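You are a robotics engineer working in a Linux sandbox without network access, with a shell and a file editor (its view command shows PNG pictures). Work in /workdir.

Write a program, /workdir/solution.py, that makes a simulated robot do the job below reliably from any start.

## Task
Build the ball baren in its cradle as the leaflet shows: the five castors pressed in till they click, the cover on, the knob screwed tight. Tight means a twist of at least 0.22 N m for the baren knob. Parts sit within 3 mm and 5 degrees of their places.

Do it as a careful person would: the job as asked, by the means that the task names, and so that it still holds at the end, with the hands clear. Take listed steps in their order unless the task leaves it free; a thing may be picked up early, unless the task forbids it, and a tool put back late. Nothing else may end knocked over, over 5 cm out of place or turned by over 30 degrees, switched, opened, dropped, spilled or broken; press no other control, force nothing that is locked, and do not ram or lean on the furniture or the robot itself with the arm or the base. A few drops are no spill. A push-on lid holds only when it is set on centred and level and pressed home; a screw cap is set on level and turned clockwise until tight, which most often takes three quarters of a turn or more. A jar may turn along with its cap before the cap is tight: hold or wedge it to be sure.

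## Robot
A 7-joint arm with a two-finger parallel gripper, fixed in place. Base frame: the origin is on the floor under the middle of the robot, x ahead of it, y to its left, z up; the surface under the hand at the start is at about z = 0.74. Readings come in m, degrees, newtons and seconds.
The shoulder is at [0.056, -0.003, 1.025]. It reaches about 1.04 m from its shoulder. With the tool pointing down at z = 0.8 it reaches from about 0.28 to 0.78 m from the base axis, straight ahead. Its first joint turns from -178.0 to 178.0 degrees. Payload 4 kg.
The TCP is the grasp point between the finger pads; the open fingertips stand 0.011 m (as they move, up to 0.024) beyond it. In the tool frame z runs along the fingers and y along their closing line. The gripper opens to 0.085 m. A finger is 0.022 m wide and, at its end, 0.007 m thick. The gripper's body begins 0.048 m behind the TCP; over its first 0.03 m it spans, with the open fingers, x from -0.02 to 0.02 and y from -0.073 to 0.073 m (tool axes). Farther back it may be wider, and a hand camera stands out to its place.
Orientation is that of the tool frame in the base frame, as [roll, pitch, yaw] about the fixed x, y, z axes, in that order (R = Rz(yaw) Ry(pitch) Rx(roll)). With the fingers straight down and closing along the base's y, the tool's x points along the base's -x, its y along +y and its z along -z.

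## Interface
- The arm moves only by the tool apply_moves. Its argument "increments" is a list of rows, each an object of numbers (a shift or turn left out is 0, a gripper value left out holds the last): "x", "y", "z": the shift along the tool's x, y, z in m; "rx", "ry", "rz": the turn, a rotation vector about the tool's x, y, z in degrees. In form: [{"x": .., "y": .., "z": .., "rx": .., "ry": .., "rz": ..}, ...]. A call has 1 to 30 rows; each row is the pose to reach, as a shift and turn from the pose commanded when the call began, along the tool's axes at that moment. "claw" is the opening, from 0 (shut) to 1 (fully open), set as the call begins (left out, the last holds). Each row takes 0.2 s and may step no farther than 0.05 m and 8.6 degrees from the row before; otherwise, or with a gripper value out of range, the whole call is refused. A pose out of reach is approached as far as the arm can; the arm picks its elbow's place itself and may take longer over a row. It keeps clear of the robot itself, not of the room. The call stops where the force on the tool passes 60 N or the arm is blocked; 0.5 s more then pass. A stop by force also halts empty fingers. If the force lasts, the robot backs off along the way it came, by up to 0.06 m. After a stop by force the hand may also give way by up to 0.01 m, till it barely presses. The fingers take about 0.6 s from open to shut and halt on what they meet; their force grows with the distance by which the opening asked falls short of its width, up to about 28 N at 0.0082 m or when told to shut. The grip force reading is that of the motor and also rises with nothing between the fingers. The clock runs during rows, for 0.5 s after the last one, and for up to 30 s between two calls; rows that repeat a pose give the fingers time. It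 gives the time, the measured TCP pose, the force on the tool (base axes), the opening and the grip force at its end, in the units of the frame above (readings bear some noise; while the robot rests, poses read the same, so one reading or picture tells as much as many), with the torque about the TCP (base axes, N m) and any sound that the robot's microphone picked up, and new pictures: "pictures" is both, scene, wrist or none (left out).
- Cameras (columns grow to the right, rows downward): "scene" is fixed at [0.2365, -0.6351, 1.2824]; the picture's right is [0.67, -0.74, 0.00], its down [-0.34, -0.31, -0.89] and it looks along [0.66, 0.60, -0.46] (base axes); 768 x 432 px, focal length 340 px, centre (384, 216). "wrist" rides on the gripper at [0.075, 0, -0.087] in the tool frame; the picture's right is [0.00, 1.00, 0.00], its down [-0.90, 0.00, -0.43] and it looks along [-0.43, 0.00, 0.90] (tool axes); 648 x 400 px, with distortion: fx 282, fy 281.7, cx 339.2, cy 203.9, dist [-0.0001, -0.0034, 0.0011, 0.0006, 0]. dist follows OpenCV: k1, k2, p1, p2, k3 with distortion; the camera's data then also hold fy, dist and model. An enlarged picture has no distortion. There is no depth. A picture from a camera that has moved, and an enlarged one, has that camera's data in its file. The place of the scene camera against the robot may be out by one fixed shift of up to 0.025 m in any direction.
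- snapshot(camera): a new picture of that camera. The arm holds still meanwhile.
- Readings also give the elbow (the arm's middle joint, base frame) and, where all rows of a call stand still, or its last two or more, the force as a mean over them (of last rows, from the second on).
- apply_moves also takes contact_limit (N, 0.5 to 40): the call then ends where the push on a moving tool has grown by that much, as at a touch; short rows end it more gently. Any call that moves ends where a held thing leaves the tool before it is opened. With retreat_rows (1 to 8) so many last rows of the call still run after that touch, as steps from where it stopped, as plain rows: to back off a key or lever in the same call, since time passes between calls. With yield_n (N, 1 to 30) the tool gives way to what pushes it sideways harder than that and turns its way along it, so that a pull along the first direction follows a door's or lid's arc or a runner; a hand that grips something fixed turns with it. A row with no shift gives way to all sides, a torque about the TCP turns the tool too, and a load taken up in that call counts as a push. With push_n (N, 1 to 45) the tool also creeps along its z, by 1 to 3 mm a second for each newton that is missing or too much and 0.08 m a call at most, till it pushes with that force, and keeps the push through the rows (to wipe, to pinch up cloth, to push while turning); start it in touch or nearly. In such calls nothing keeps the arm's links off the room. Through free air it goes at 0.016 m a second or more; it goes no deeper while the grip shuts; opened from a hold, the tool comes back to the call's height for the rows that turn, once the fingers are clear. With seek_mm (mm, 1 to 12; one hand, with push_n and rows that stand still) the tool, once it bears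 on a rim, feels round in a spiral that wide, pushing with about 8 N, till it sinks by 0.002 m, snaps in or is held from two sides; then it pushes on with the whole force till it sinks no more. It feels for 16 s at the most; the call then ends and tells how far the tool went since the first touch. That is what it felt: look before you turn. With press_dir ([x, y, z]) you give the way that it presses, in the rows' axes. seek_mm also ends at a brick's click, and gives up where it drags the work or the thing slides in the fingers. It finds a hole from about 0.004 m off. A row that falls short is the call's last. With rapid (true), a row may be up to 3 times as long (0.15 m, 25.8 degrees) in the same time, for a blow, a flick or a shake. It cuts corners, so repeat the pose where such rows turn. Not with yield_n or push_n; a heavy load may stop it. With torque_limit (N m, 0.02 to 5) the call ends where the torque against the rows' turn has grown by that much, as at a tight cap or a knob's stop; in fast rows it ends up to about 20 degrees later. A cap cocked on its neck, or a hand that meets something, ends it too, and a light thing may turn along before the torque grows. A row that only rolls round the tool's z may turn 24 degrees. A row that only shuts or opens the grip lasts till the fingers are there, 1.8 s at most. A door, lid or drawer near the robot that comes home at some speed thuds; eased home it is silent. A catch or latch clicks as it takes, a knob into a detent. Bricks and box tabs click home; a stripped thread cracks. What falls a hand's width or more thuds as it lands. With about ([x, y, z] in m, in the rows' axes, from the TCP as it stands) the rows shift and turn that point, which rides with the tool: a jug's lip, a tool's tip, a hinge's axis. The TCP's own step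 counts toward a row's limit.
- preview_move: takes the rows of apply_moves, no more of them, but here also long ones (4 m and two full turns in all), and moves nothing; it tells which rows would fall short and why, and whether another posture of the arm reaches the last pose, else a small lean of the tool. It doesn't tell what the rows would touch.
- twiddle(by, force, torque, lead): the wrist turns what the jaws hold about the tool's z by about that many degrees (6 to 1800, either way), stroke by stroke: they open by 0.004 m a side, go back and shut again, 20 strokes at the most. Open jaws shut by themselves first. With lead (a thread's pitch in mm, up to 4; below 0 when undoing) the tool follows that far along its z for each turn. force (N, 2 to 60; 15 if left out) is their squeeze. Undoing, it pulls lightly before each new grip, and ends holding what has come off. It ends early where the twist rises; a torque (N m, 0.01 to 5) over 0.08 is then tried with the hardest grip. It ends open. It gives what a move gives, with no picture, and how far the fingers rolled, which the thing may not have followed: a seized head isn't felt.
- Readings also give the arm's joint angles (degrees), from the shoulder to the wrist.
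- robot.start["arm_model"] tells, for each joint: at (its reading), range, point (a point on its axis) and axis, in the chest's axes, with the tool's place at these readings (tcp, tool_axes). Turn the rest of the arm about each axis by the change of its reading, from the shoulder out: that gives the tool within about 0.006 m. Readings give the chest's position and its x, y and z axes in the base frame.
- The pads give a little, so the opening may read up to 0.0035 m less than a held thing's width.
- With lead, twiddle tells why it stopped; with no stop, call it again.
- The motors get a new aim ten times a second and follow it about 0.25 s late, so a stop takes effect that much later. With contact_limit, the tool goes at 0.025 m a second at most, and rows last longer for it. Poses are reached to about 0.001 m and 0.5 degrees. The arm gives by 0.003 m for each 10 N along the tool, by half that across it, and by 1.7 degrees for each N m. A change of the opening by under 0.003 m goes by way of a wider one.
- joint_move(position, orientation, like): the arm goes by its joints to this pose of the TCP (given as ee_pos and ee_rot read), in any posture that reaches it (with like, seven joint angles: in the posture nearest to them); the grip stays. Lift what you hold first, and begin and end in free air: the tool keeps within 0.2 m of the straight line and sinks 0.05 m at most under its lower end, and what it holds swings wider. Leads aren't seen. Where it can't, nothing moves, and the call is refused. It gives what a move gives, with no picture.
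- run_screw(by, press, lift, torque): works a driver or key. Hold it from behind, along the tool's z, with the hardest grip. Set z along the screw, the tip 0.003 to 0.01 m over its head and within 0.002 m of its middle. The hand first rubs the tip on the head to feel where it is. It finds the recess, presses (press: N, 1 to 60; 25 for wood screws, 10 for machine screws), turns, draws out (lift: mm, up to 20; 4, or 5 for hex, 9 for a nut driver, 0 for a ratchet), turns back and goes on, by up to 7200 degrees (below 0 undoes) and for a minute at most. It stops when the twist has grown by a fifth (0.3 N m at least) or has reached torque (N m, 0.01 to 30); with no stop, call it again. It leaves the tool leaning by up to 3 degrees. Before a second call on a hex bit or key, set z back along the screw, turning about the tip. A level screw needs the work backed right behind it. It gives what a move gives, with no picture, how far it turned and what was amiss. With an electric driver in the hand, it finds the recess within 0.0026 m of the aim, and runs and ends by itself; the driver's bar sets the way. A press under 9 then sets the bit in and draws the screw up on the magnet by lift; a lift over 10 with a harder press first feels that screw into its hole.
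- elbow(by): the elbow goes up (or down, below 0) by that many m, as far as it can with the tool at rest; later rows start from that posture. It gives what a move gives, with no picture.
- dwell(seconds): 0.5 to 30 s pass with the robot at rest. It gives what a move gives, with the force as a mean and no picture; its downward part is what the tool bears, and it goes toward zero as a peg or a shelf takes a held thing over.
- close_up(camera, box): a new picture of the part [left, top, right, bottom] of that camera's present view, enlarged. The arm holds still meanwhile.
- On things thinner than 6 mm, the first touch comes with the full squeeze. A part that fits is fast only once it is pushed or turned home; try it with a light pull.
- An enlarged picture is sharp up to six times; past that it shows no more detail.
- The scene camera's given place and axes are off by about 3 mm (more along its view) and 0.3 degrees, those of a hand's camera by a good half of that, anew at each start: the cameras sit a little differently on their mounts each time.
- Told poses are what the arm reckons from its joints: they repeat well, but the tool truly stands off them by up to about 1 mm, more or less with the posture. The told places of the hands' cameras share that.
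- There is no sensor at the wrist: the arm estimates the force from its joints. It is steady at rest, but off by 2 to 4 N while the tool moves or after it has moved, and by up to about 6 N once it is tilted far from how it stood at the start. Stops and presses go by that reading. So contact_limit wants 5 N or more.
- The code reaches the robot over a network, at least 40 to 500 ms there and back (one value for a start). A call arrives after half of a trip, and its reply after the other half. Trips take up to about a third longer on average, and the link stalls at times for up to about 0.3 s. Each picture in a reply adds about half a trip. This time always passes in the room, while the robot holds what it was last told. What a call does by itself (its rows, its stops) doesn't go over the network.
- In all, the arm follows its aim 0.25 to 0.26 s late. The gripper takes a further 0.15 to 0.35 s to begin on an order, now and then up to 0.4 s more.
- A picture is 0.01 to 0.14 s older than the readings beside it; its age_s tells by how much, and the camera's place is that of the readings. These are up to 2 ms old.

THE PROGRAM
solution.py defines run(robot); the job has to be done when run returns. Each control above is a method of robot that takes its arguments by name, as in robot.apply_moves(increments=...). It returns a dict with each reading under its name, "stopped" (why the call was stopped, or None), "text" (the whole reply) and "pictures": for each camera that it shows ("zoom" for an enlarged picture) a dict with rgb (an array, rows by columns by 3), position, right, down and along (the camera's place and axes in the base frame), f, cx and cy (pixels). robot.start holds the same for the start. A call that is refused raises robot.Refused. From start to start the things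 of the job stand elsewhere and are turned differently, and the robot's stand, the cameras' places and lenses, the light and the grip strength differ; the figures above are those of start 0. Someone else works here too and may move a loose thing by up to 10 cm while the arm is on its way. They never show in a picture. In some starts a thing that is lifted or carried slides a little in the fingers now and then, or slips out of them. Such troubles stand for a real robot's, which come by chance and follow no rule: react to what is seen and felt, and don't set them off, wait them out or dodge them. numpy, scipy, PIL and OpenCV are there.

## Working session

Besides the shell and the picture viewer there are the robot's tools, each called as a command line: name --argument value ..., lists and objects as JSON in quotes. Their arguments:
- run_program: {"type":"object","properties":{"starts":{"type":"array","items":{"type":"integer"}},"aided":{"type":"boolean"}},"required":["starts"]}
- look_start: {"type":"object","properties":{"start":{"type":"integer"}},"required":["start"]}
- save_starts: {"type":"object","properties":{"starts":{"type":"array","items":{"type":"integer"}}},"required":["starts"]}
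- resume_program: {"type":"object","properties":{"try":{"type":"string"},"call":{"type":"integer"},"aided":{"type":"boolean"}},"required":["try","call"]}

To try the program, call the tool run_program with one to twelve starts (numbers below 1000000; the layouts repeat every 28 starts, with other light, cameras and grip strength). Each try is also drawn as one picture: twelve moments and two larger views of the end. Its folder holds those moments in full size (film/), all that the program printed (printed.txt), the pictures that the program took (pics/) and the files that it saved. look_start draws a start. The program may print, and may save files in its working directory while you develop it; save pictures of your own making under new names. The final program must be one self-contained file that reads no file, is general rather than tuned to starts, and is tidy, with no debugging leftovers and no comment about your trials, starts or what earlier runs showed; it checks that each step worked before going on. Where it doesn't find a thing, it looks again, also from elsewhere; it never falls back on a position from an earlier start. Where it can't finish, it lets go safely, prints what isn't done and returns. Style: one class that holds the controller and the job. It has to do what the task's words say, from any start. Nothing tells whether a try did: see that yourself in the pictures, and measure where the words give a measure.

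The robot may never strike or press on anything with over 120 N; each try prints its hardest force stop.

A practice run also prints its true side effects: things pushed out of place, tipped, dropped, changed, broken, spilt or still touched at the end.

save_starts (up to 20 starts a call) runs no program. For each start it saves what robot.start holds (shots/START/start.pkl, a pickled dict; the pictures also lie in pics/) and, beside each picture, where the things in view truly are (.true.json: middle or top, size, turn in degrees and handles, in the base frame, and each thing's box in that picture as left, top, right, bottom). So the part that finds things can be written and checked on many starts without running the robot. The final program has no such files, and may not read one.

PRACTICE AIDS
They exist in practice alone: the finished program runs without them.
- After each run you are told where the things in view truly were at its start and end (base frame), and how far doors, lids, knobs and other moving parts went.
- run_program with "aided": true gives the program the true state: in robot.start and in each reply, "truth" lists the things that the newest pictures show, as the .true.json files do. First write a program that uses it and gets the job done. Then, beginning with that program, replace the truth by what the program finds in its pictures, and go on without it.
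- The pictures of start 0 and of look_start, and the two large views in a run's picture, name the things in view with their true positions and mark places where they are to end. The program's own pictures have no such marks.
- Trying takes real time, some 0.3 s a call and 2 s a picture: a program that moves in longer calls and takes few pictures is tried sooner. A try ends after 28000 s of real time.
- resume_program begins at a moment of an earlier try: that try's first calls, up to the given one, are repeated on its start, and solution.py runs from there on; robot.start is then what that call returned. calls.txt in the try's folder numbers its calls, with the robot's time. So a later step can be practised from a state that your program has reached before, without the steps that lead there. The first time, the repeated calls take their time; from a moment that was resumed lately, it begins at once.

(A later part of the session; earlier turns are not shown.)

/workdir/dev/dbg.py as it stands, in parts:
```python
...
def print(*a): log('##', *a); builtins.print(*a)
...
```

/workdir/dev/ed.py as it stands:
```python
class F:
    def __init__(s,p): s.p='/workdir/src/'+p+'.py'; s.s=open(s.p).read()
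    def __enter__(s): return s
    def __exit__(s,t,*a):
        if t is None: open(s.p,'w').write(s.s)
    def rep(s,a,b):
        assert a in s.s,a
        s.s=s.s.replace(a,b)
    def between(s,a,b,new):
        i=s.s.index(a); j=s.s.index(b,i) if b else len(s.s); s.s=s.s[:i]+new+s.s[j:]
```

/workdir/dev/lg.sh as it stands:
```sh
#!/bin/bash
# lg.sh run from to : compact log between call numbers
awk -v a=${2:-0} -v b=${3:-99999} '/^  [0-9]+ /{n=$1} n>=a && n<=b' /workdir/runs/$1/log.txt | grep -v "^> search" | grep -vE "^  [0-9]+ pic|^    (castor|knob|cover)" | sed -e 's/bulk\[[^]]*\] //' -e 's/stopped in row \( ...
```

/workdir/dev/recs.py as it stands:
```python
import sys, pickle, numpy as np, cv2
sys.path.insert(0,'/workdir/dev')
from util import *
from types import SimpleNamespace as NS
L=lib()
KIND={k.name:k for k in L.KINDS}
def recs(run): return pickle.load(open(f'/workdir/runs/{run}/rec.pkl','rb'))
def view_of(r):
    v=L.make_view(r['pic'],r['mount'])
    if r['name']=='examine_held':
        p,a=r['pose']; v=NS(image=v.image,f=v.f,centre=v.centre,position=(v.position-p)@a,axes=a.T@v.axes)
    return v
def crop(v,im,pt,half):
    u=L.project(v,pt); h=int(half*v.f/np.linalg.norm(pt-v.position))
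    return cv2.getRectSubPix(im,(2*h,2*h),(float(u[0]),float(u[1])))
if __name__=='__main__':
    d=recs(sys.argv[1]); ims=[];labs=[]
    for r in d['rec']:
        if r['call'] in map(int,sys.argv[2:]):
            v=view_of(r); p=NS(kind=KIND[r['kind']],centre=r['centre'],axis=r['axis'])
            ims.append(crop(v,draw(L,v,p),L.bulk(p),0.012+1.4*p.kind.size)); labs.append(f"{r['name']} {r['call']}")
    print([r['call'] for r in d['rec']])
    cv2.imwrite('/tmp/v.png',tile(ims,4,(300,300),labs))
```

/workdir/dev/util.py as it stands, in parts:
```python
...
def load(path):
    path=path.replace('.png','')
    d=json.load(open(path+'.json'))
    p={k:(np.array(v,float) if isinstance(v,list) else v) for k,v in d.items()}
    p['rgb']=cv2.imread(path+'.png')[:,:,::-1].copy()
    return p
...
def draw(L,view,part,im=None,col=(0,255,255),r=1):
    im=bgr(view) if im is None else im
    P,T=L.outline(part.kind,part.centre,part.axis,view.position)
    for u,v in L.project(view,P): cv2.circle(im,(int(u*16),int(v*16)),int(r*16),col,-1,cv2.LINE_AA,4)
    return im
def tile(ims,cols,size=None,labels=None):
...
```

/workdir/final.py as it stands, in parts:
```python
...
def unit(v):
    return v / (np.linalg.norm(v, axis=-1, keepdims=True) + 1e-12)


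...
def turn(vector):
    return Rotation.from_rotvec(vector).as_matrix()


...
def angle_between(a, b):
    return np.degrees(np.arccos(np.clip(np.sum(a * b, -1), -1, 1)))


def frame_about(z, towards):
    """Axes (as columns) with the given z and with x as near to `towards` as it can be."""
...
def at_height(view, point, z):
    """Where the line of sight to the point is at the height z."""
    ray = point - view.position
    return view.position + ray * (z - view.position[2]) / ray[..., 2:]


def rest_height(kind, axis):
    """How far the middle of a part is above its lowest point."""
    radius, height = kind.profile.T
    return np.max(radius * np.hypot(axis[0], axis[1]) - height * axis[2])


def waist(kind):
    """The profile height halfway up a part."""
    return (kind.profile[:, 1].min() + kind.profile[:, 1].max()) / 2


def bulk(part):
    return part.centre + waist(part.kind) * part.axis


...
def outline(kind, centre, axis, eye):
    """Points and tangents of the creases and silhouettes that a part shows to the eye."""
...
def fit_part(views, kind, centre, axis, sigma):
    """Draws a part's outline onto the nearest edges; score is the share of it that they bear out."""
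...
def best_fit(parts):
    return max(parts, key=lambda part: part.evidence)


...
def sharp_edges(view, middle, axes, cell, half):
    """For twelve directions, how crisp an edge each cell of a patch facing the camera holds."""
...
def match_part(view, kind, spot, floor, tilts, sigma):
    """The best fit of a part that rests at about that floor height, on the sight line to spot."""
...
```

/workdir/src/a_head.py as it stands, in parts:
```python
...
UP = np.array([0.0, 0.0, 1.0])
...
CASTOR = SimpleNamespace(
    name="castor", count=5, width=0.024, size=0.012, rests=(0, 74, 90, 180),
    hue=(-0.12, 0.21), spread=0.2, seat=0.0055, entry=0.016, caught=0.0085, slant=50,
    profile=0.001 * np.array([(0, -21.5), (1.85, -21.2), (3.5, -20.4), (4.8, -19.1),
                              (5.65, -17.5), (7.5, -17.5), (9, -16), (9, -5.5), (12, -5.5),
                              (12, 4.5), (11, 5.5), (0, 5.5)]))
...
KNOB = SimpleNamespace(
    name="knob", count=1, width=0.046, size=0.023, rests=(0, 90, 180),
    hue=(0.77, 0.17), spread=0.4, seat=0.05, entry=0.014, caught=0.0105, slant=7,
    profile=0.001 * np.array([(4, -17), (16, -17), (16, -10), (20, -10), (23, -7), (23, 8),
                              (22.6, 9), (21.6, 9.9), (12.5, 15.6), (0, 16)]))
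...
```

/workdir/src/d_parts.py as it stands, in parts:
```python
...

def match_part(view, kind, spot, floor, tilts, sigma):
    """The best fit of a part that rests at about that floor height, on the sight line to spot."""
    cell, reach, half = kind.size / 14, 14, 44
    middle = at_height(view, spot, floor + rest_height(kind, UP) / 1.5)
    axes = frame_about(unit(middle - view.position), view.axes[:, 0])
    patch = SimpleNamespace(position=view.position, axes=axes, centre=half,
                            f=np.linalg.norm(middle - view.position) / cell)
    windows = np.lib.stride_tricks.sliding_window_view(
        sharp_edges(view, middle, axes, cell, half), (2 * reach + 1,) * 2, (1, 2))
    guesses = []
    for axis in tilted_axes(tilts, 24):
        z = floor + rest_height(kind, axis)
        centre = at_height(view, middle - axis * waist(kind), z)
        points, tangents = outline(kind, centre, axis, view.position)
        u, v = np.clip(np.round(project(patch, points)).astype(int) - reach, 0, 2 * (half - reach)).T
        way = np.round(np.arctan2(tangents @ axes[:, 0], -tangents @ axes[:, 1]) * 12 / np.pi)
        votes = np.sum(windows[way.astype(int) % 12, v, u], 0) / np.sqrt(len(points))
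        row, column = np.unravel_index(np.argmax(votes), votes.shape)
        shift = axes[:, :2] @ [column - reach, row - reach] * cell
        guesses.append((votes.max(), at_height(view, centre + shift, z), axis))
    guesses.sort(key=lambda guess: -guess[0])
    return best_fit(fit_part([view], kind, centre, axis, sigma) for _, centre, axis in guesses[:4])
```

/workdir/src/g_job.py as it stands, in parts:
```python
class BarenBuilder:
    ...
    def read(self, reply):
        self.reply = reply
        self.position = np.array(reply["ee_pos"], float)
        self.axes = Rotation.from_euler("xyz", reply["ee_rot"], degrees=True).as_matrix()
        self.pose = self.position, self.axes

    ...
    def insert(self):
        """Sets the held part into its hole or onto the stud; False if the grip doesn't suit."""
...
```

View /tmp/v.png

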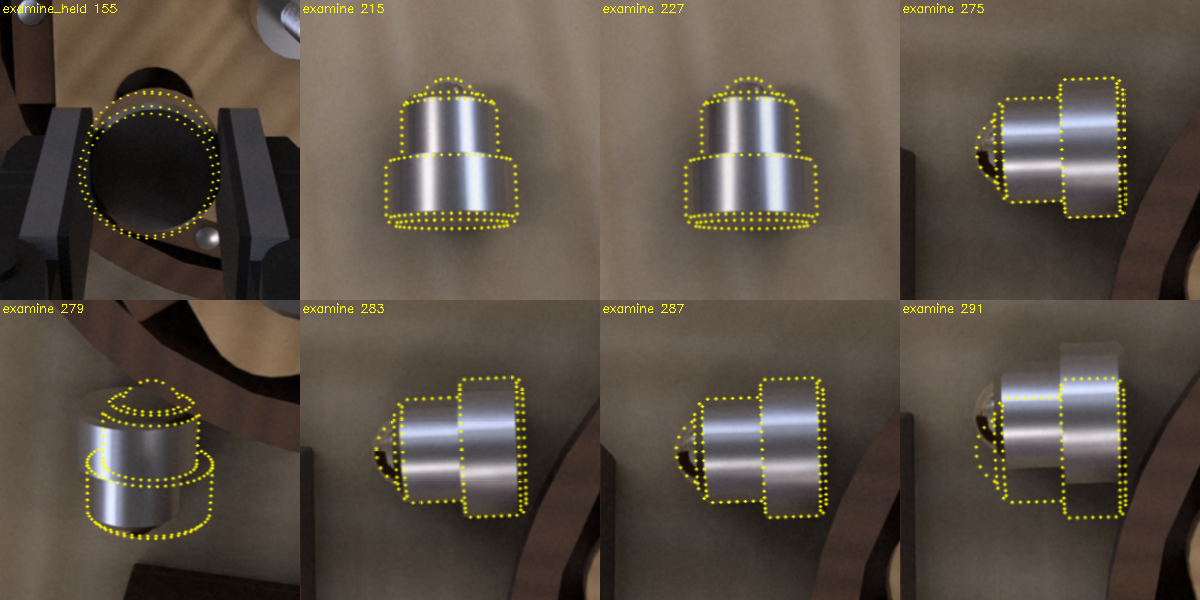

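```bash
cd /workdir && cat > dev/held.py <<'EOF'
import sys,glob; sys.path.insert(0,'/workdir/dev')
from recs import *
np.set_printoptions(precision=1,suppress=True,floatmode='fixed',sign=' ')
for run in sys.argv[1:]:
    d=recs(run)
    for r in d['rec']:
        if r['name']!='examine_held' or not r['truth']: continue
        v=view_of(r); k=KIND[r['kind']]; p,a=r['pose']; t=r['truth'][0]
        was=NS(kind=k,centre=r['centre'],axis=r['axis'])
        tb=(np.array(t['centre'])-p)@a
        g=L.fit_part([v],k,was.centre,was.axis,L.GRIPPED)
        s=L.best_fit(L.fit_part([v],k,was.centre-sl*a[2],L.turn([0,sw,0])@was.axis,L.SLID) for sl in np.arange(-0.002,0.011,0.002) for sw in np.radians([-24,-12,0,12,24]))
        ang=lambda q: np.degrees(np.arctan2(q.axis[0],-q.axis[2]))
        print(run[-7:],r['call'],k.name[:3],f"sl{ang(was):4.0f} true-was",1000*(tb-L.bulk(was)),'tilt',t['tilt'],'| G',1000*(L.bulk(g)-L.bulk(was)),f'{g.score:.2f}','| S',1000*(L.bulk(s)-L.bulk(was)),f'{ang(s)-ang(was):4.0f} {s.score:.2f}')
EOF
python3 dev/held.py 014_start0 015_start{0,3,8,12,20,26}
```

```text
_start0 120 cas sl  -0 true-was [-1.2 -0.3  0.4] tilt 0 | G [-0.3  0.6 -0.0] 0.76 | S [-0.1  0.6 -0.3]   -0 0.76
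_start0 154 cas sl   0 true-was [-0.4  0.6  1.3] tilt 1 | G [ 1.7  0.2  0.0] 0.68 | S [ 0.8  0.4  1.6]   -1 0.77
_start0 183 cas sl  -0 true-was [ 0.6  1.0 -0.2] tilt 0 | G [ 1.8  0.4 -0.0] 0.78 | S [ 1.8  0.4  0.0]   -0 0.78
_start0 236 cas sl   8 true-was [ 0.1  0.1  0.0] tilt 0 | G [ 0.8  1.0  0.0] 0.76 | S [ 0.9  1.0 -0.1]   -0 0.76
_start0 263 cas sl  30 true-was [-1.1  0.2  1.6] tilt 0 | G [-0.4  0.4  0.0] 0.54 | S [-1.5  0.7  1.9]   -1 0.81
_start0 295 cov sl   0 true-was [-1.1 -0.1  0.3] tilt 0 | G [ 0.2  0.7  0.0] 0.86 | S [ 0.1  0.7  0.4]   -0 0.87
_start0 97 cas sl  -0 true-was [-0.3  0.1  0.2] tilt 1 | G [ 0.2  1.2  0.0] 0.77 | S [-0.2  1.2  0.5]    0 0.78
_start0 124 cas sl  -0 true-was [ 0.2  0.3  0.2] tilt 0 | G [ 1.6  0.5  0.0] 0.77 | S [ 1.3  0.5  0.4]   -0 0.78
_start0 151 cas sl  -0 true-was [ 0.4  1.0 -0.1] tilt 0 | G [ 1.4  0.6  0.0] 0.77 | S [ 1.3  0.6  0.2]   -0 0.78
_start0 178 cas sl  -0 true-was [ 0.4 -0.9 -0.1] tilt 2 | G [ 0.0  0.8  0.0] 0.70 | S [-0.2  0.8  0.3]   -0 0.71
_start0 202 cas sl   7 true-was [ 0.2 -0.4 -0.7] tilt 1 | G [ 0.7  0.7  0.0] 0.72 | S [ 1.0  0.7 -0.5]   -1 0.73
_start0 224 cov sl  -0 true-was [-0.5 -0.7  1.7] tilt 1 | G [ 0.9  0.7  0.0] 0.81 | S [ 0.4  0.7  1.6]    0 0.89
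_start0 251 kno sl  -0 true-was [-0.9  0.3 -1.3] tilt 2 | G [-1.2  0.9  0.0] 0.91 | S [-1.4  0.9  0.5]    2 0.94
_start3 116 cas sl   0 true-was [ 0.3  0.3  2.2] tilt 1 | G [ 1.3  0.1  0.0] 0.59 | S [-0.1  0.2  2.6]   -0 0.75
_start3 163 cas sl  45 true-was [-0.3  0.7  0.7] tilt 1 | G [ 0.0 -0.7 -0.0] 0.68 | S [-0.9 -0.7  1.3]    1 0.81
_start3 190 cas sl -45 true-was [ 0.0  0.6  0.8] tilt 0 | G [ 0.8 -0.6 -0.0] 0.69 | S [-1.0 -0.7  3.5]   -3 0.69
_start3 272 cas sl  38 true-was [-0.5 -0.5  1.2] tilt 0 | G [-0.7 -0.1 -0.0] 0.63 | S [-1.2 -0.1  2.2]   -3 0.82
_start3 315 cas sl  30 true-was [ 1.0 -0.4  0.7] tilt 4 | G [ 0.2  0.3  0.0] 0.56 | S [-0.8  0.4  2.3]   -1 0.83
_start3 339 cov sl  -0 true-was [ 0.0  0.3 -0.3] tilt 0 | G [-0.6  0.3  0.0] 0.82 | S [-1.0  0.3  1.4]   -0 0.88
_start3 367 kno sl  -0 true-was [ 0.8  0.0 -2.5] tilt 6 | G [-0.1  0.4  0.0] 0.71 | S [-0.8  0.4 -0.1]   -6 0.91
_start8 99 cas sl   0 true-was [-1.1 -0.5 -0.8] tilt 1 | G [ 0.1 -0.1  0.0] 0.79 | S [-0.2 -0.1  0.4]   -0 0.81
_start8 123 cas sl  -0 true-was [-1.6 -0.1 -0.4] tilt 0 | G [-0.6 -0.6  0.0] 0.77 | S [-1.0 -0.6  0.8]   -0 0.82
_start8 147 cas sl  -0 true-was [-1.8 -0.1  0.7] tilt 0 | G [-0.1 -0.8  0.0] 0.68 | S [-1.1 -0.8  1.8]   -0 0.80
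_start8 172 cas sl  15 true-was [-0.4 -0.1  0.2] tilt 2 | G [ 0.5  0.6  0.0] 0.79 | S [ 0.1  0.6  0.8]   -1 0.84
_start8 198 cas sl   0 true-was [ 0.2 -0.8  0.1] tilt 0 | G [ 0.6  0.1  0.0] 0.77 | S [ 0.3  0.1  0.5]   -0 0.80
_start8 221 cov sl   0 true-was [-1.0  0.4 -0.2] tilt 1 | G [ 0.1  0.5  0.0] 0.84 | S [-0.3  0.6  1.2]    0 0.89
_start8 284 kno sl  -0 true-was [-1.0 -0.0 -2.1] tilt 4 | G [-0.7  0.4  0.0] 0.84 | S [-1.1  0.4  0.3]   -3 0.94
start12 93 cas sl   8 true-was [ 0.4  0.1  0.8] tilt 1 | G [ 0.5  0.6  0.0] 0.71 | S [-0.6  0.8  1.9]   -0 0.84
start12 116 cas sl  -0 true-was [-0.1 -0.3 -0.1] tilt 0 | G [-0.3 -0.1  0.0] 0.54 | S [ 0.6  0.3  1.2]   -0 0.86
start12 155 cas sl  15 true-was [-0.5  0.0  0.8] tilt 0 | G [ 0.1 -0.2  0.0] 0.57 | S [ 4.6  0.2 -1.1]  -23 0.68
start12 178 cas sl  45 true-was [-1.0 -0.1 -0.0] tilt 0 | G [-0.1  0.6 -0.0] 0.63 | S [-1.5  0.8  1.6]    1 0.88
start12 239 cas sl -45 true-was [ 1.4 -0.6  1.3] tilt 0 | G [-0.3  0.1 -0.0] 0.62 | S [ 2.0  0.1  1.0]    0 0.84
start12 260 cas sl   8 true-was [-0.5  0.2  0.8] tilt 1 | G [ 0.1  0.7  0.0] 0.66 | S [ 1.5  0.6 -0.7]   -3 0.69
start20 100 cas sl   0 true-was [-0.5 -0.5  0.7] tilt 0 | G [-0.3 -0.2 -0.0] 0.76 | S [ 0.3 -0.2 -1.0]   -0 0.79
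start20 122 cas sl   8 true-was [ 0.4 -2.0  2.1] tilt 0 | G [ 0.9 -0.9  0.0] 0.75 | S [ 0.5 -1.0  0.7]   -0 0.79
start20 147 cas sl  15 true-was [ 0.0  0.4  0.8] tilt 1 | G [-0.5 -0.3 -0.0] 0.82 | S [ 0.1 -0.3 -0.5]   -1 0.83
start20 170 cas sl  15 true-was [-0.2  0.3 -0.4] tilt 1 | G [-0.4  0.0 -0.0] 0.78 | S [ 0.5  0.0 -1.0]   -1 0.84
start20 194 cas sl -45 true-was [ 2.4 -0.0  0.7] tilt 0 | G [ 0.1  0.2 -0.1] 0.50 | S [ 2.0  0.7 -0.3]    4 0.63
start20 220 cov sl   0 true-was [ 0.1 -0.1 -0.2] tilt 0 | G [ 0.1 -0.2 -0.0] 0.89 | S [ 0.3 -0.2 -0.8]   -0 0.92
start20 245 kno sl  -0 true-was [ 0.2  0.4  0.1] tilt 0 | G [-0.1  0.2 -0.0] 0.93 | S [-0.0  0.2 -0.1]    0 0.93
start26 103 cas sl  -0 true-was [ 0.1  0.3  0.6] tilt 0 | G [-0.5 -0.1  0.0] 0.81 | S [-0.8 -0.1  0.6]   -0 0.84
start26 126 cas sl  -0 true-was [-0.2  0.8 -0.4] tilt 1 | G [-0.3  1.0 -0.0] 0.83 | S [-0.2  1.0 -0.1]   -0 0.84
start26 149 cas sl   8 true-was [ 1.2  0.2  0.1] tilt 0 | G [ 0.6  0.4  0.0] 0.84 | S [ 0.4  0.4  0.3]   -0 0.85
start26 171 cas sl   8 true-was [ 0.8 -0.5  0.6] tilt 1 | G [ 0.4 -0.5  0.0] 0.80 | S [ 0.3 -0.5  0.2]   -0 0.80
start26 196 cas sl  -0 true-was [ 0.0 -0.3 -0.0] tilt 1 | G [-0.3 -0.5  0.0] 0.78 | S [-0.5 -0.5  0.3]   -0 0.80
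start26 222 cov sl  -0 true-was [ 0.2  0.2 -0.4] tilt 0 | G [-0.1  0.1 -0.0] 0.91 | S [-0.2  0.1  0.0]   -0 0.91
start26 252 kno sl   0 true-was [ 0.3 -0.0 -2.9] tilt 3 | G [-1.0 -0.2 -0.0] 0.87 | S [-0.3 -0.1 -1.2]   -2 0.95
```

```bash
cd /workdir && cat > /tmp/k.py <<'EOF'
import sys; sys.path.insert(0,'/workdir/dev')
from recs import *
ims=[];labs=[]
for run in '014_start0 015_start0 015_start3 015_start8 015_start20'.split():
    for r in recs(run)['rec']:
        if r['kind']=='knob' and r['name']=='examine':
            v=view_of(r); t=r['truth'][0]
            f=L.match_part(v,L.KNOB,np.array(t['centre']),t['centre'][2]-(0.016 if t['tilt']<10 else 0.023),L.KNOB.rests,L.FREE)
            ax=L.UP if t['tilt']<10 else L.unit(f.axis*[1,1,0])
            z=t['centre'][2]+(0.001 if t['tilt']<10 else 0)
            q=L.fit_part([v],L.KNOB,L.at_height(v,f.centre,z),ax,L.RESTING)
            print(run,r['call'],t['centre'],t['size'],t['tilt'],'free',f.centre.round(4),f.axis.round(2),round(f.score,2),'rest',q.centre.round(4),round(q.score,2))
            ims.append(crop(v,draw(L,v,q),q.centre,0.032)); labs.append(f"{run} {r['call']}")
cv2.imwrite('/tmp/v.png',tile([ims[i] for i in (0,1,2,3,6,10)],3,(400,400),[labs[i] for i in (0,1,2,3,6,10)]))
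EOF
python3 /tmp/k.py
```

```text
014_start0 67 [0.515, -0.207, 0.756] [0.046, 0.046, 0.033] 0 free [ 0.5157 -0.2083  0.7531] [0.02 0.01 1.  ] 0.9 rest [ 0.5149 -0.2077  0.757 ] 0.73
014_start0 319 [0.515, -0.207, 0.756] [0.046, 0.046, 0.033] 0 free [ 0.516  -0.2082  0.754 ] [0.03 0.02 1.  ] 0.91 rest [ 0.5152 -0.2077  0.757 ] 0.73
014_start0 342 [0.386, 0.061, 0.763] [0.046, 0.046, 0.033] 90 free [0.3866 0.0606 0.7597] [ 0.86  0.51 -0.  ] 0.8 rest [0.3871 0.0607 0.763 ] 0.72
014_start0 346 [0.386, 0.061, 0.763] [0.046, 0.046, 0.033] 90 free [0.386  0.0598 0.7607] [0.86 0.5  0.01] 0.91 rest [0.3872 0.0603 0.763 ] 0.76
015_start0 67 [0.515, -0.207, 0.756] [0.046, 0.046, 0.033] 0 free [ 0.5156 -0.2084  0.7532] [0.02 0.01 1.  ] 0.91 rest [ 0.5147 -0.2079  0.757 ] 0.74
015_start0 243 [0.515, -0.207, 0.756] [0.046, 0.046, 0.033] 0 free [ 0.5159 -0.2082  0.7539] [0.03 0.02 1.  ] 0.91 rest [ 0.5152 -0.2076  0.757 ] 0.71
015_start0 283 [0.595, -0.1, 0.816] [0.046, 0.046, 0.033] 0 free [ 0.5957 -0.1008  0.8148] [0.02 0.   1.  ] 0.93 rest [ 0.595  -0.1007  0.817 ] 0.85
015_start3 68 [0.461, -0.359, 0.756] [0.046, 0.046, 0.033] 0 free [ 0.461  -0.3598  0.751 ] [-0.04  0.03  1.  ] 1.0 rest [ 0.46   -0.3588  0.757 ] 0.53
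015_start3 357 [0.461, -0.359, 0.756] [0.046, 0.046, 0.033] 0 free [ 0.4608 -0.3597  0.7521] [-0.02  0.01  1.  ] 1.0 rest [ 0.4598 -0.3588  0.757 ] 0.48
015_start8 68 [0.773, -0.18, 0.756] [0.046, 0.046, 0.033] 0 free [ 0.7755 -0.1814  0.7534] [ 0.01 -0.01 -1.  ] 0.6 rest [ 0.774  -0.1812  0.757 ] 0.6
015_start8 240 [0.773, -0.18, 0.756] [0.046, 0.046, 0.033] 0 free [ 0.7748 -0.1809  0.7537] [0.01 0.01 1.  ] 0.95 rest [ 0.7736 -0.1802  0.757 ] 0.67
015_start8 248 [0.773, -0.18, 0.756] [0.046, 0.046, 0.033] 0 free [ 0.7748 -0.1808  0.7547] [ 0.   -0.01 -1.  ] 0.6 rest [ 0.7736 -0.1802  0.757 ] 0.63
015_start8 267 [0.407, -0.198, 0.756] [0.046, 0.046, 0.033] 0 free [ 0.4072 -0.1984  0.7528] [-0.01 -0.01  1.  ] 1.0 rest [ 0.4067 -0.1985  0.757 ] 0.51
015_start8 276 [0.407, -0.198, 0.756] [0.046, 0.046, 0.033] 0 free [ 0.4072 -0.1983  0.7533] [0.01 0.01 1.  ] 1.0 rest [ 0.4076 -0.1982  0.757 ] 0.58
015_start20 68 [0.655, 0.243, 0.756] [0.046, 0.046, 0.033] 0 free [0.6564 0.244  0.7549] [ 0.01 -0.01 -1.  ] 0.61 rest [0.6555 0.2437 0.757 ] 0.79
015_start20 237 [0.655, 0.243, 0.756] [0.046, 0.046, 0.033] 0 free [0.6548 0.2431 0.7558] [-0.02  0.02  1.  ] 0.96 rest [0.6553 0.2433 0.757 ] 0.86
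```

View /tmp/v.png

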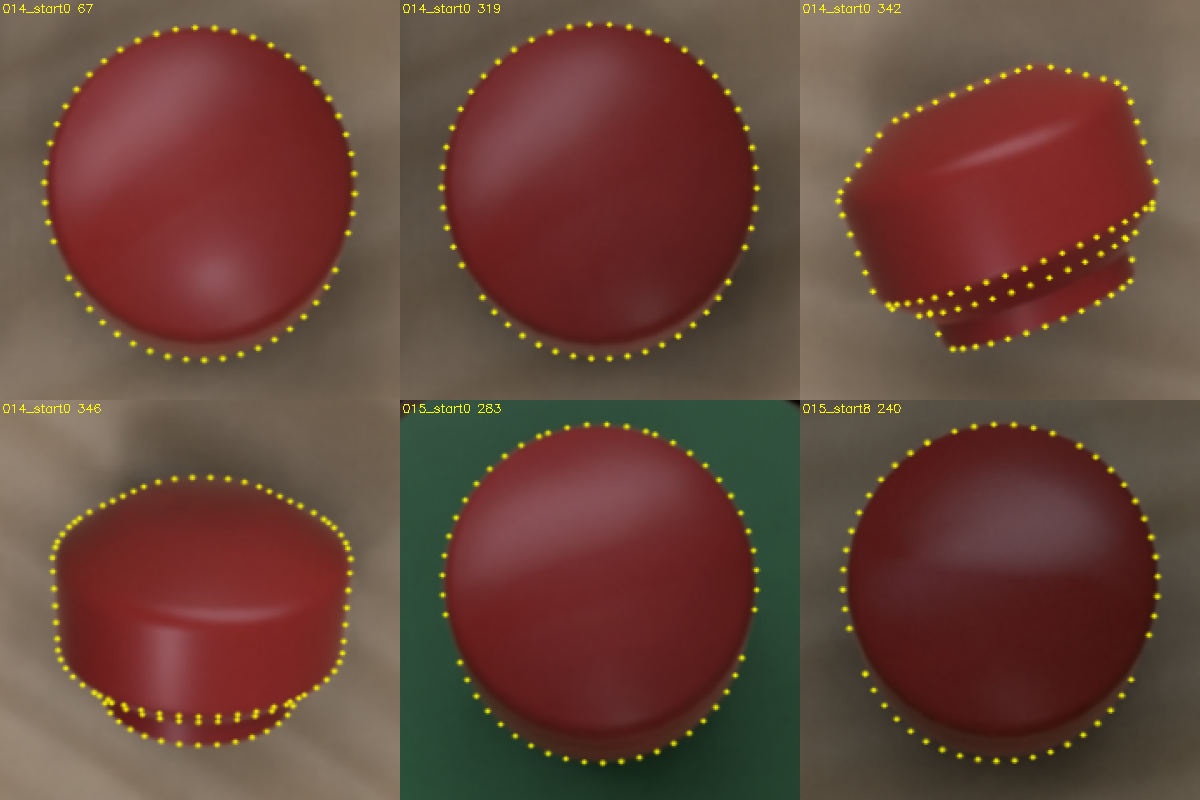

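```bash
cd /workdir && ls dev && cat > /tmp/e2.py <<'EOF'
import sys; sys.path.insert(0,'dev')
from ed import F
with F('a_head') as f:
    f.rep("""(20, -10), (23, -7), (23, 8),
                              (22.6, 9), (21.6, 9.9), (12.5, 15.6), (0, 16)]))""","""(20, -10), (22.5, -7), (22.5, 8),
                              (22.1, 9), (21.1, 9.9), (12.5, 15.5), (0, 16)]))""")
EOF
python3 /tmp/e2.py
cat > dev/bench_ex.py <<'EOF'
import sys,glob,time; sys.path.insert(0,'/workdir/dev')
from recs import *
from multiprocessing import Pool
cv2.setNumThreads(1)
src=open('/workdir/src/d_parts.py').read()
i=src.index('def match_part'); s=src[i:].replace('def match_part','def cands')
s=s[:s.index('    return best_fit(')]+"    return [fit_part([view], kind, centre, axis, sigma) for _, centre, axis in guesses[:16]]\n"
exec(s,L.ns)
def job(r):
    v=view_of(r); k=KIND[r['kind']]; t=r['truth'][0]
    prior=NS(kind=k,centre=r['centre'],axis=r['axis'])
    if np.linalg.norm((L.bulk(prior)-t['centre'])[:2])>0.012 or t['centre'][2]>0.77: return None
    out=[]
    for c in L.ns['cands'](v,k,L.bulk(prior),0.74,k.rests,L.FREE):
        n=len(L.outline(k,c.centre,c.axis,v.position)[0])
        b=L.at_height(v,L.bulk(c),L.bulk(c)[2]-(c.centre[2]-0.74-L.rest_height(k,c.axis)))
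        out.append((c.score,n,np.linalg.norm((b-t['centre'])[:2]),abs(L.angle_between(c.axis,L.UP)-t['tilt']),*c.axis))
    return r['run'],r['call'],k.name,t['tilt'],np.array(out)
if __name__=='__main__':
    R=[]
    for run in sys.argv[1:]:
        R+=[dict(r,run=run) for r in recs(run)['rec'] if r['name']=='examine' and r['truth']]
    res=[x for x in Pool(2).map(job,R) if x]
    pickle.dump(res,open('/tmp/bench_ex.pkl','wb')); print(len(res))
EOF
time OMP_NUM_THREADS=1 python3 dev/bench_ex.py 014_start0 015_start{0,3,8,12,20,26}
cat > /tmp/b2.py <<'EOF'
import pickle,numpy as np
res=pickle.load(open('/tmp/bench_ex.pkl','rb'))
for name,f in dict(ev45=lambda s,n:(s-.45)*n,ev55=lambda s,n:(s-.55)*n,s2=lambda s,n:s*s*n**.5,s3=lambda s,n:s**3*n**.5,s=lambda s,n:s).items():
  for K in (4,8,16):
    bad=[]
    for run,call,k,tilt,o in res:
        ok=(o[:,2]<0.003)&(o[:,3]<10)
        ref=o[ok][np.argmax(o[ok,0])] if ok.any() else None
        b=o[:K][np.argmax(f(o[:K,0],o[:K,1]))]
        if ref is None or b[2]>0.003 or b[4:]@ref[4:]<0.98: bad.append(f'{run[9:]}:{call}{k[0]}{tilt}/{b[0]:.2f}')
    print(name,K,len(bad),' '.join(bad))
EOF
python3 /tmp/b2.py
```

```text
base.py
dbg.py
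dry.py
e1.py
e2.py
e3.py
e4.py
e5.py
e6.py
e7.py
ed.py
held.py
lg.sh
m1.py
m10.py
m11.py
m12.py
m13.py
m14.py
m15.py
m16.py
m2.py
m3.py
m4.py
m5.py
m6.py
m7.py
m8.py
m9.py
recs.py
util.py
141
ev45 4 9 12:63k0/0.68 12:215c90/0.53 12:275c90/0.61 12:287c90/0.73 12:291c90/0.64 12:316c90/0.63 12:324c90/0.65 12:332c90/0.65 12:349c90/0.65
ev45 8 8 12:63k0/0.68 12:275c90/0.62 12:287c90/0.73 12:291c90/0.64 12:316c90/0.63 12:324c90/0.65 12:332c90/0.65 12:349c90/0.65
ev45 16 8 12:63k0/0.68 12:275c90/0.62 12:287c90/0.73 12:291c90/0.64 12:316c90/0.63 12:324c90/0.65 12:332c90/0.65 12:349c90/0.65
ev55 4 8 12:215c90/0.53 12:275c90/0.61 12:287c90/0.73 12:291c90/0.64 12:316c90/0.63 12:324c90/0.65 12:332c90/0.65 12:349c90/0.65
ev55 8 7 12:275c90/0.62 12:287c90/0.73 12:291c90/0.64 12:316c90/0.63 12:324c90/0.65 12:332c90/0.65 12:349c90/0.65
ev55 16 7 12:275c90/0.62 12:287c90/0.73 12:291c90/0.64 12:316c90/0.63 12:324c90/0.65 12:332c90/0.65 12:349c90/0.65
s2 4 8 12:215c90/0.53 12:275c90/0.61 12:287c90/0.73 12:291c90/0.64 12:316c90/0.63 12:324c90/0.65 12:332c90/0.65 12:349c90/0.65
s2 8 7 12:275c90/0.62 12:287c90/0.73 12:291c90/0.64 12:316c90/0.63 12:324c90/0.65 12:332c90/0.65 12:349c90/0.65
s2 16 7 12:275c90/0.62 12:287c90/0.73 12:291c90/0.64 12:316c90/0.63 12:324c90/0.65 12:332c90/0.65 12:349c90/0.65
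s3 4 8 12:215c90/0.53 12:275c90/0.61 12:287c90/0.73 12:291c90/0.64 12:316c90/0.63 12:324c90/0.65 12:332c90/0.65 12:349c90/0.65
s3 8 7 12:275c90/0.62 12:287c90/0.73 12:291c90/0.64 12:316c90/0.63 12:324c90/0.65 12:332c90/0.65 12:349c90/0.65
s3 16 7 12:275c90/0.62 12:287c90/0.73 12:291c90/0.64 12:316c90/0.63 12:324c90/0.65 12:332c90/0.65 12:349c90/0.65
s 4 8 12:215c90/0.53 12:275c90/0.61 12:287c90/0.73 12:291c90/0.64 12:316c90/0.63 12:324c90/0.65 12:332c90/0.65 12:349c90/0.65
s 8 7 12:275c90/0.62 12:287c90/0.73 12:291c90/0.64 12:316c90/0.63 12:324c90/0.65 12:332c90/0.65 12:349c90/0.65
s 16 7 12:275c90/0.62 12:287c90/0.73 12:291c90/0.64 12:316c90/0.63 12:324c90/0.65 12:332c90/0.65 12:349c90/0.65
real	0m36.034s
user	1m7.188s
sys	0m2.035s
```

```bash
cd /workdir && cat > /tmp/e3.py <<'EOF'
import sys; sys.path.insert(0,'dev')
from ed import F
with F('b_geom') as f:
    f.rep("""    support = weights * np.exp(-misses ** 2)
    return SimpleNamespace(kind=kind, centre=centre, axis=axis, score=np.mean(support),
                           evidence=np.sum(support - 0.45))
""","""    score = np.mean(weights * np.exp(-misses ** 2))
    return SimpleNamespace(kind=kind, centre=centre, axis=axis, score=score,
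                           evidence=score ** 4 * len(weights))
""")
with F('d_parts') as f:
    f.rep("""    return best_fit(fit_part([view], kind, centre, axis, sigma) for _, centre, axis in guesses[:4])
""","""    best = best_fit(fit_part([view], kind, centre, axis, sigma) for _, centre, axis in guesses[:6])
    if abs(best.axis[2]) > 0.8:
        return best
    # On its side, steel mirrors the table and hardly shows its flanks: try it shifted and reversed.
    places = bulk(best) + np.linspace(-0.6, 0.6, 7)[:, None] * kind.size * np.cross(best.axis, UP)
    return best_fit([best, *(fit_part([view], kind, place - waist(kind) * axis, axis, sigma)
                             for place in places for axis in (best.axis, best.axis * [-1, -1, 1]))])
""")
EOF
python3 /tmp/e3.py
sed -i "s/for c in L.ns\['cands'\](v,k,L.bulk(prior),0.74,k.rests,L.FREE):/for c in [L.match_part(v,k,L.bulk(prior),0.74,k.rests,L.FREE)]:/" dev/bench_ex.py
time OMP_NUM_THREADS=1 python3 dev/bench_ex.py 014_start0 015_start{0,3,8,12,20,26}
cat > /tmp/b3.py <<'EOF'
import pickle,numpy as np
res=pickle.load(open('/tmp/bench_ex.pkl','rb'))
for run,call,k,tilt,o in res:
    o=o[0]
    if o[0]<0.72 or o[2]>0.002 or o[3]>8: print(run,call,k,tilt,o.round(3))
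EOF
python3 /tmp/b3.py
```

```text
141
014_start0 89 castor 0 [7.06e-01 1.42e+02 1.00e-03 3.42e-01 4.00e-03 4.00e-03 1.00e+00]
014_start0 205 castor 0 [6.64e-01 1.36e+02 1.00e-03 4.64e-01 8.00e-03 3.00e-03 1.00e+00]
014_start0 255 castor 74 [ 9.17e-01  1.24e+02  3.00e-03  1.35e-01 -2.26e-01 -9.35e-01  2.73e-01]
015_start0 89 castor 0 [6.93e-01 1.42e+02 1.00e-03 2.04e-01 3.00e-03 1.00e-03 1.00e+00]
015_start0 170 castor 0 [6.51e-01 1.38e+02 1.00e-03 4.31e-01 6.00e-03 4.00e-03 1.00e+00]
015_start3 90 castor 0 [ 7.18e-01  1.42e+02  0.00e+00  3.50e-01  2.00e-03 -6.00e-03  1.00e+00]
015_start3 229 castor 74 [ 7.20e-01  1.48e+02  1.00e-03  5.70e-02 -4.17e-01 -8.66e-01  2.77e-01]
015_start12 275 castor 90 [ 6.50e-01  1.38e+02  5.00e-03  9.76e-01 -7.49e-01  6.63e-01  1.70e-02]
015_start12 287 castor 90 [ 7.90e-01  1.19e+02  2.00e-03  3.27e-01  7.50e-01 -6.62e-01  6.00e-03]
015_start12 316 castor 90 [ 6.31e-01  1.38e+02  6.00e-03  4.19e+00 -7.56e-01  6.50e-01  7.30e-02]
015_start12 324 castor 90 [ 6.63e-01  1.51e+02  4.00e-03  3.75e-01 -6.85e-01 -7.28e-01  7.00e-03]
015_start12 332 castor 90 [ 6.580e-01  1.400e+02  6.000e-03  4.417e+00 -7.560e-01  6.500e-01
  7.700e-02]
real	0m30.462s
user	0m57.362s
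sys	0m2.168s
```

```bash
cd /workdir && cat > /tmp/e4.py <<'EOF'
import sys; sys.path.insert(0,'dev')
from ed import F
with F('d_parts') as f:
    f.between("    if abs(best.axis[2]) > 0.8:", None, """    if abs(best.axis[2]) > 0.8 or best.score > 0.82:
        return best
    # On its side, steel mirrors the table and hardly shows its flanks: try it shifted and reversed.
    shifts = np.array(list(itertools.product((-0.4, 0, 0.4), (-0.5, -0.25, 0, 0.25, 0.5))))
    places = bulk(best) + kind.size * shifts @ [best.axis * [1, 1, 0], np.cross(best.axis, UP)]
    return best_fit([best, *(fit_part([view], kind, place - waist(kind) * axis, axis, sigma)
                             for place in places for axis in (best.axis, best.axis * [-1, -1, 1]))])


""")
EOF
python3 /tmp/e4.py; sed -i 's/o.round(3))/" ".join(f"{x:.3f}" for x in o))/' /tmp/b3.py
time OMP_NUM_THREADS=1 python3 dev/bench_ex.py 014_start0 015_start{0,3,8,12,20,26}; python3 /tmp/b3.py;  W=150 dev/lg.sh 015_start3 80 330 | grep -E "^##|->|truth|PREV|left the|snap|thud|seek|excess"
```

```text
141
014_start0 89 castor 0 0.706 142.000 0.001 0.342 0.004 0.004 1.000
014_start0 205 castor 0 0.664 136.000 0.001 0.464 0.008 0.003 1.000
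014_start0 255 castor 74 0.917 124.000 0.003 0.140 -0.226 -0.935 0.273
015_start0 89 castor 0 0.693 142.000 0.001 0.204 0.003 0.001 1.000
015_start0 170 castor 0 0.651 138.000 0.001 0.431 0.006 0.004 1.000
015_start3 90 castor 0 0.718 142.000 0.000 0.350 0.002 -0.006 1.000
015_start3 229 castor 74 0.719 148.000 0.001 0.056 -0.417 -0.866 0.277
015_start12 291 castor 90 0.745 119.000 0.003 0.142 0.754 -0.657 0.002
015_start12 316 castor 90 0.631 138.000 0.006 4.190 -0.756 0.650 0.073
015_start12 324 castor 90 0.663 151.000 0.004 0.375 -0.685 -0.728 0.007
015_start12 332 castor 90 0.658 140.000 0.006 4.417 -0.756 0.650 0.077
   truth [0.595, 0.193, 0.751] 74 tool [0.0401 -0.0004 0.1980]
   -> castor c[0.5948 0.2000 0.7531] a[0.07 0.96 0.27] s0.76
   truth [0.712, -0.028, 0.754] 0 tool [0.0369 -0.0005 0.1944]
   -> castor c[0.7112 -0.0286 0.7615] a[0.00 -0.00 1.00] s0.86
   truth [0.716, 0.132, 0.754] 0 tool [0.0373 0.0002 0.1969]
   -> castor c[0.7148 0.1316 0.7615] a[-0.00 -0.00 1.00] s0.87
   truth [0.463, 0.236, 0.754] 0 tool [0.0008 -0.0007 0.0978]
   -> castor c[0.4627 0.2356 0.7615] a[0.00 -0.00 1.00] s0.70
## Trying again: the castor slipped out of the fingers.
   truth [0.464, 0.248, 0.751] 74 tool [0.0365 -0.0012 0.1982]
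   -> castor c[0.4648 0.2550 0.7531] a[0.15 0.95 0.27] s0.79
   truth [0.716, 0.132, 0.754] 0 tool [0.0009 0.0012 0.0972]
   -> castor c[0.7144 0.1321 0.7615] a[-0.00 -0.00 1.00] s0.74
   truth [0.633, -0.1, 0.79] 1 tool [0.0009 0.0003 0.0300]
  121 1 claw=0.35 t183.0 p[0.6325 -0.1006 0.7915] F[-1 0 -0] Mz0.06 o0.0296 j[-9 51 2 75 -2 54 2] heard: snap
   excess 0.4
   truth [0.712, -0.028, 0.754] 0 tool [-0.0294 -0.0013 0.0916]
   -> castor c[0.7114 -0.0285 0.7615] a[-0.00 0.00 1.00] s0.77
  141 20 t218.3 p[0.6567 -0.0889 0.8337] F[-0 1 -0] Mz-0.02 o0.0 j[-16 44 -9 83 4 41 18] stopped in row 12: the held thing left the tool
## Trying again: the castor slipped out of the fingers.
   truth [0.696, -0.072, 0.751] 74 tool [0.0368 -0.0020 0.2043]
   -> castor c[0.7009 -0.0778 0.7531] a[0.73 -0.62 0.28] s0.79
   truth [0.464, 0.248, 0.751] 74 tool [0.0292 -0.0111 0.0861]
   -> castor c[0.4647 0.2557 0.7531] a[0.15 0.95 0.28] s0.76
   truth [0.608, -0.136, 0.798] 1 tool [-0.0059 0.0007 0.0264]
  173 19 conta=6 t275.3 p[0.6060 -0.1361 0.8007] F[0 1 1] Mz0.07 o0.0 j[5 52 36 80 -34 58 -12] heard: snap | STOP17 
   excess 0.2
   truth [0.595, 0.193, 0.751] 74 tool [-0.0290 -0.0018 0.0865]
   -> castor c[0.5952 0.1999 0.7531] a[0.06 0.96 0.27] s0.74
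   truth [0.608, -0.065, 0.798] 0 tool [0.0059 0.0006 0.0266]
  200 19 conta=6 t327.5 p[0.6059 -0.0646 0.8008] F[-1 1 0] Mz0.05 o0.0 j[-19 50 -22 82 21 53 41] heard: snap | STOP18 
   excess 0.3
   truth [0.659, 0.018, 0.752] 90 tool [-0.0165 -0.0006 0.0894]
   -> castor c[0.6662 0.0169 0.7520] a[1.00 -0.05 -0.00] s0.75
## Trying again: the castor needs another grip.
## Trying again: the castor slipped out of the fingers.
   truth [0.392, 0.107, 0.751] 74 tool [0.0398 0.0011 0.1890]
   -> castor c[0.3883 0.0994 0.7531] a[-0.42 -0.86 0.28] s0.79
   truth [0.392, 0.107, 0.751] 74 tool [0.0267 -0.0114 0.0873]
   -> castor c[0.3882 0.0993 0.7531] a[-0.41 -0.87 0.28] s0.71
## Trying again: the castor slipped out of the fingers.
   truth [0.371, 0.105, 0.752] 90 tool [0.0363 -0.0006 0.1876]
   -> castor c[0.3619 0.1046 0.7520] a[-1.00 0.06 -0.00] s0.72
   truth [0.371, 0.105, 0.752] 90 tool [0.0274 -0.0005 0.0847]
   -> castor c[0.3623 0.1051 0.7520] a[-1.00 0.07 -0.00] s0.76
## Trying again: the castor needs another grip.
   truth [0.4, 0.197, 0.751] 74 tool [0.0355 -0.0005 0.0839]
   -> castor c[0.4038 0.1888 0.7531] a[0.48 -0.83 0.28] s0.66
   truth [0.564, -0.122, 0.798] 0 tool [-0.0045 -0.0005 0.0273]
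  282 19 conta=6 t491.1 p[0.5631 -0.1216 0.8009] F[-0 0 1] Mz0.08 o0.0 j[-25 46 -19 89 19 48 -1] heard: snap | STOP18 
   excess 0.4
   truth [0.696, -0.072, 0.751] 74 tool [-0.0179 -0.0011 0.0903]
   -> castor c[0.7015 -0.0778 0.7531] a[0.73 -0.63 0.28] s0.71
## Trying again: the castor needs another grip.
   truth [0.404, 0.182, 0.751] 74 tool [0.0447 -0.0006 0.0784]
   -> castor c[0.4031 0.1896 0.7531] a[-0.01 0.96 0.28] s0.81
   truth [0.564, -0.078, 0.798] 4 tool [-0.0032 -0.0004 0.0280]
  325 19 conta=6 t587.8 p[0.5641 -0.0775 0.8008] F[-1 0 0] Mz0.13 o0.0 j[-24 46 -24 91 23 48 -10] heard: snap | STOP18 
   excess 0.3
real	0m30.203s
user	0m55.841s
sys	0m1.866s
```

```bash
cd /workdir && cat > /tmp/k2.py <<'EOF'
import sys; sys.path.insert(0,'/workdir/dev')
from recs import *
ims=[]
for r in recs('015_start12')['rec']:
    if r['call'] in (316,324):
        v=view_of(r); k=L.CASTOR; p=NS(kind=k,centre=r['centre'],axis=r['axis'])
        f=L.match_part(v,k,L.bulk(p),0.74,k.rests,L.FREE)
        print(L.fit_part([v],k,p.centre,p.axis,L.FREE).score, f.score, f.centre, L.bulk(f)-L.bulk(p))
        cell=k.size/14; middle=L.at_height(v,L.bulk(p),0.74+0.0215/1.5); axes=L.frame_about(L.unit(middle-v.position),v.axes[:,0])
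        E=L.sharp_edges(v,middle,axes,cell,44)
        ims+=[crop(v,draw(L,v,f),L.bulk(p),44*cell)]+[cv2.cvtColor(np.clip(128+E[i]*300,0,255).astype(np.uint8),cv2.COLOR_GRAY2BGR) for i in (0,6)]
cv2.imwrite('/tmp/v.png',tile(ims,3,(356,356)))
EOF
python3 /tmp/k2.py
```

```text
0.8539030144147789 0.6306565628240648 [0.5224309  0.5069168  0.75507562] [ 0.0004254  -0.00513242  0.00249308]
0.870799181076037 0.6627181948701101 [0.52547745 0.49914003 0.75156459] [ 0.00372098 -0.00230617 -0.00048584]
```

View /tmp/v.png

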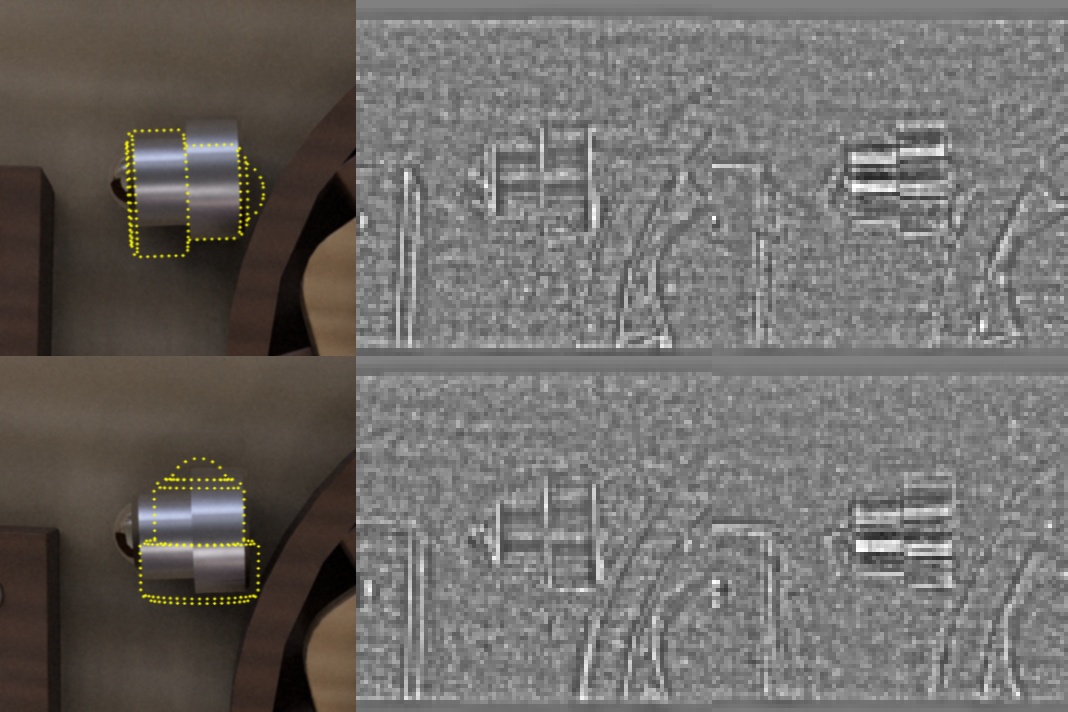

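```bash
cd /workdir && cat > /tmp/e5.py <<'EOF'
import sys; sys.path.insert(0,'dev')
from ed import F
with F('d_parts') as f:
    f.between("        row, column = np.unravel_index(np.argmax(votes)", None, """        for row, column in np.argwhere(votes == ndimage.maximum_filter(votes, 3)):
            shift = axes[:, :2] @ [column - reach, row - reach] * cell
            guesses.append((votes[row, column], at_height(view, centre + shift, z), axis))
    fits = []
    for _, centre, axis in sorted(guesses, key=lambda guess: -guess[0])[:tries]:
        fits.append(fit_part([view], kind, centre, axis, sigma))
    return best_fit(fits)


""")
    f.rep("floor, tilts, sigma):","floor, tilts, sigma, tries=30):")
EOF
python3 /tmp/e5.py
cat > /tmp/k3.py <<'EOF'
import sys; sys.path.insert(0,'/workdir/dev')
from recs import *
src=open('/workdir/src/d_parts.py').read()
s=src[src.index('def match_part'):].replace('def match_part','def cands'); s=s[:s.index('    fits = []')]+"    return sorted(guesses,key=lambda g:-g[0])\n"
exec(s,L.ns)
orig=L.ns['sharp_edges']
R=[]
for run in '014_start0 015_start3 015_start12 015_start20 015_start0'.split():
    for r in recs(run)['rec']:
        if r['name']=='examine' and r['kind']=='castor' and r['truth']:
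            v=view_of(r); p=L.fit_part([v],L.CASTOR,r['centre'],r['axis'],L.RESTING)
            if p.score>0.66 and np.linalg.norm((L.bulk(p)-r['truth'][0]['centre'])[:2])<0.003: R.append((v,p))
print(len(R))
for cap in (1,0.25,0.15,0.08):
    L.ns['sharp_edges']=lambda *a: np.clip(orig(*a),-cap,cap)
    ranks=[]
    for v,p in R:
        g=L.ns['cands'](v,L.CASTOR,L.bulk(p),0.74,L.CASTOR.rests,L.FREE)
        ranks.append(next((i for i,(_,c,a) in enumerate(g) if np.linalg.norm(c-p.centre)<0.002 and a@p.axis>0.98),999))
    print(cap,sorted(ranks)[-22:])
EOF
python3 /tmp/k3.py
```

```text
74
1 [0, 0, 0, 0, 0, 0, 0, 0, 0, 0, 0, 0, 0, 0, 1, 1, 1, 2, 2, 2, 3, 4]
0.25 [0, 0, 0, 0, 0, 0, 0, 0, 0, 0, 0, 0, 0, 0, 0, 1, 1, 1, 2, 2, 2, 3]
0.15 [0, 0, 0, 0, 0, 0, 0, 0, 0, 0, 0, 0, 0, 1, 1, 1, 1, 1, 1, 3, 5, 8]
0.08 [0, 0, 0, 0, 0, 0, 0, 0, 0, 0, 0, 0, 0, 0, 1, 1, 2, 4, 6, 7, 7, 14]
```

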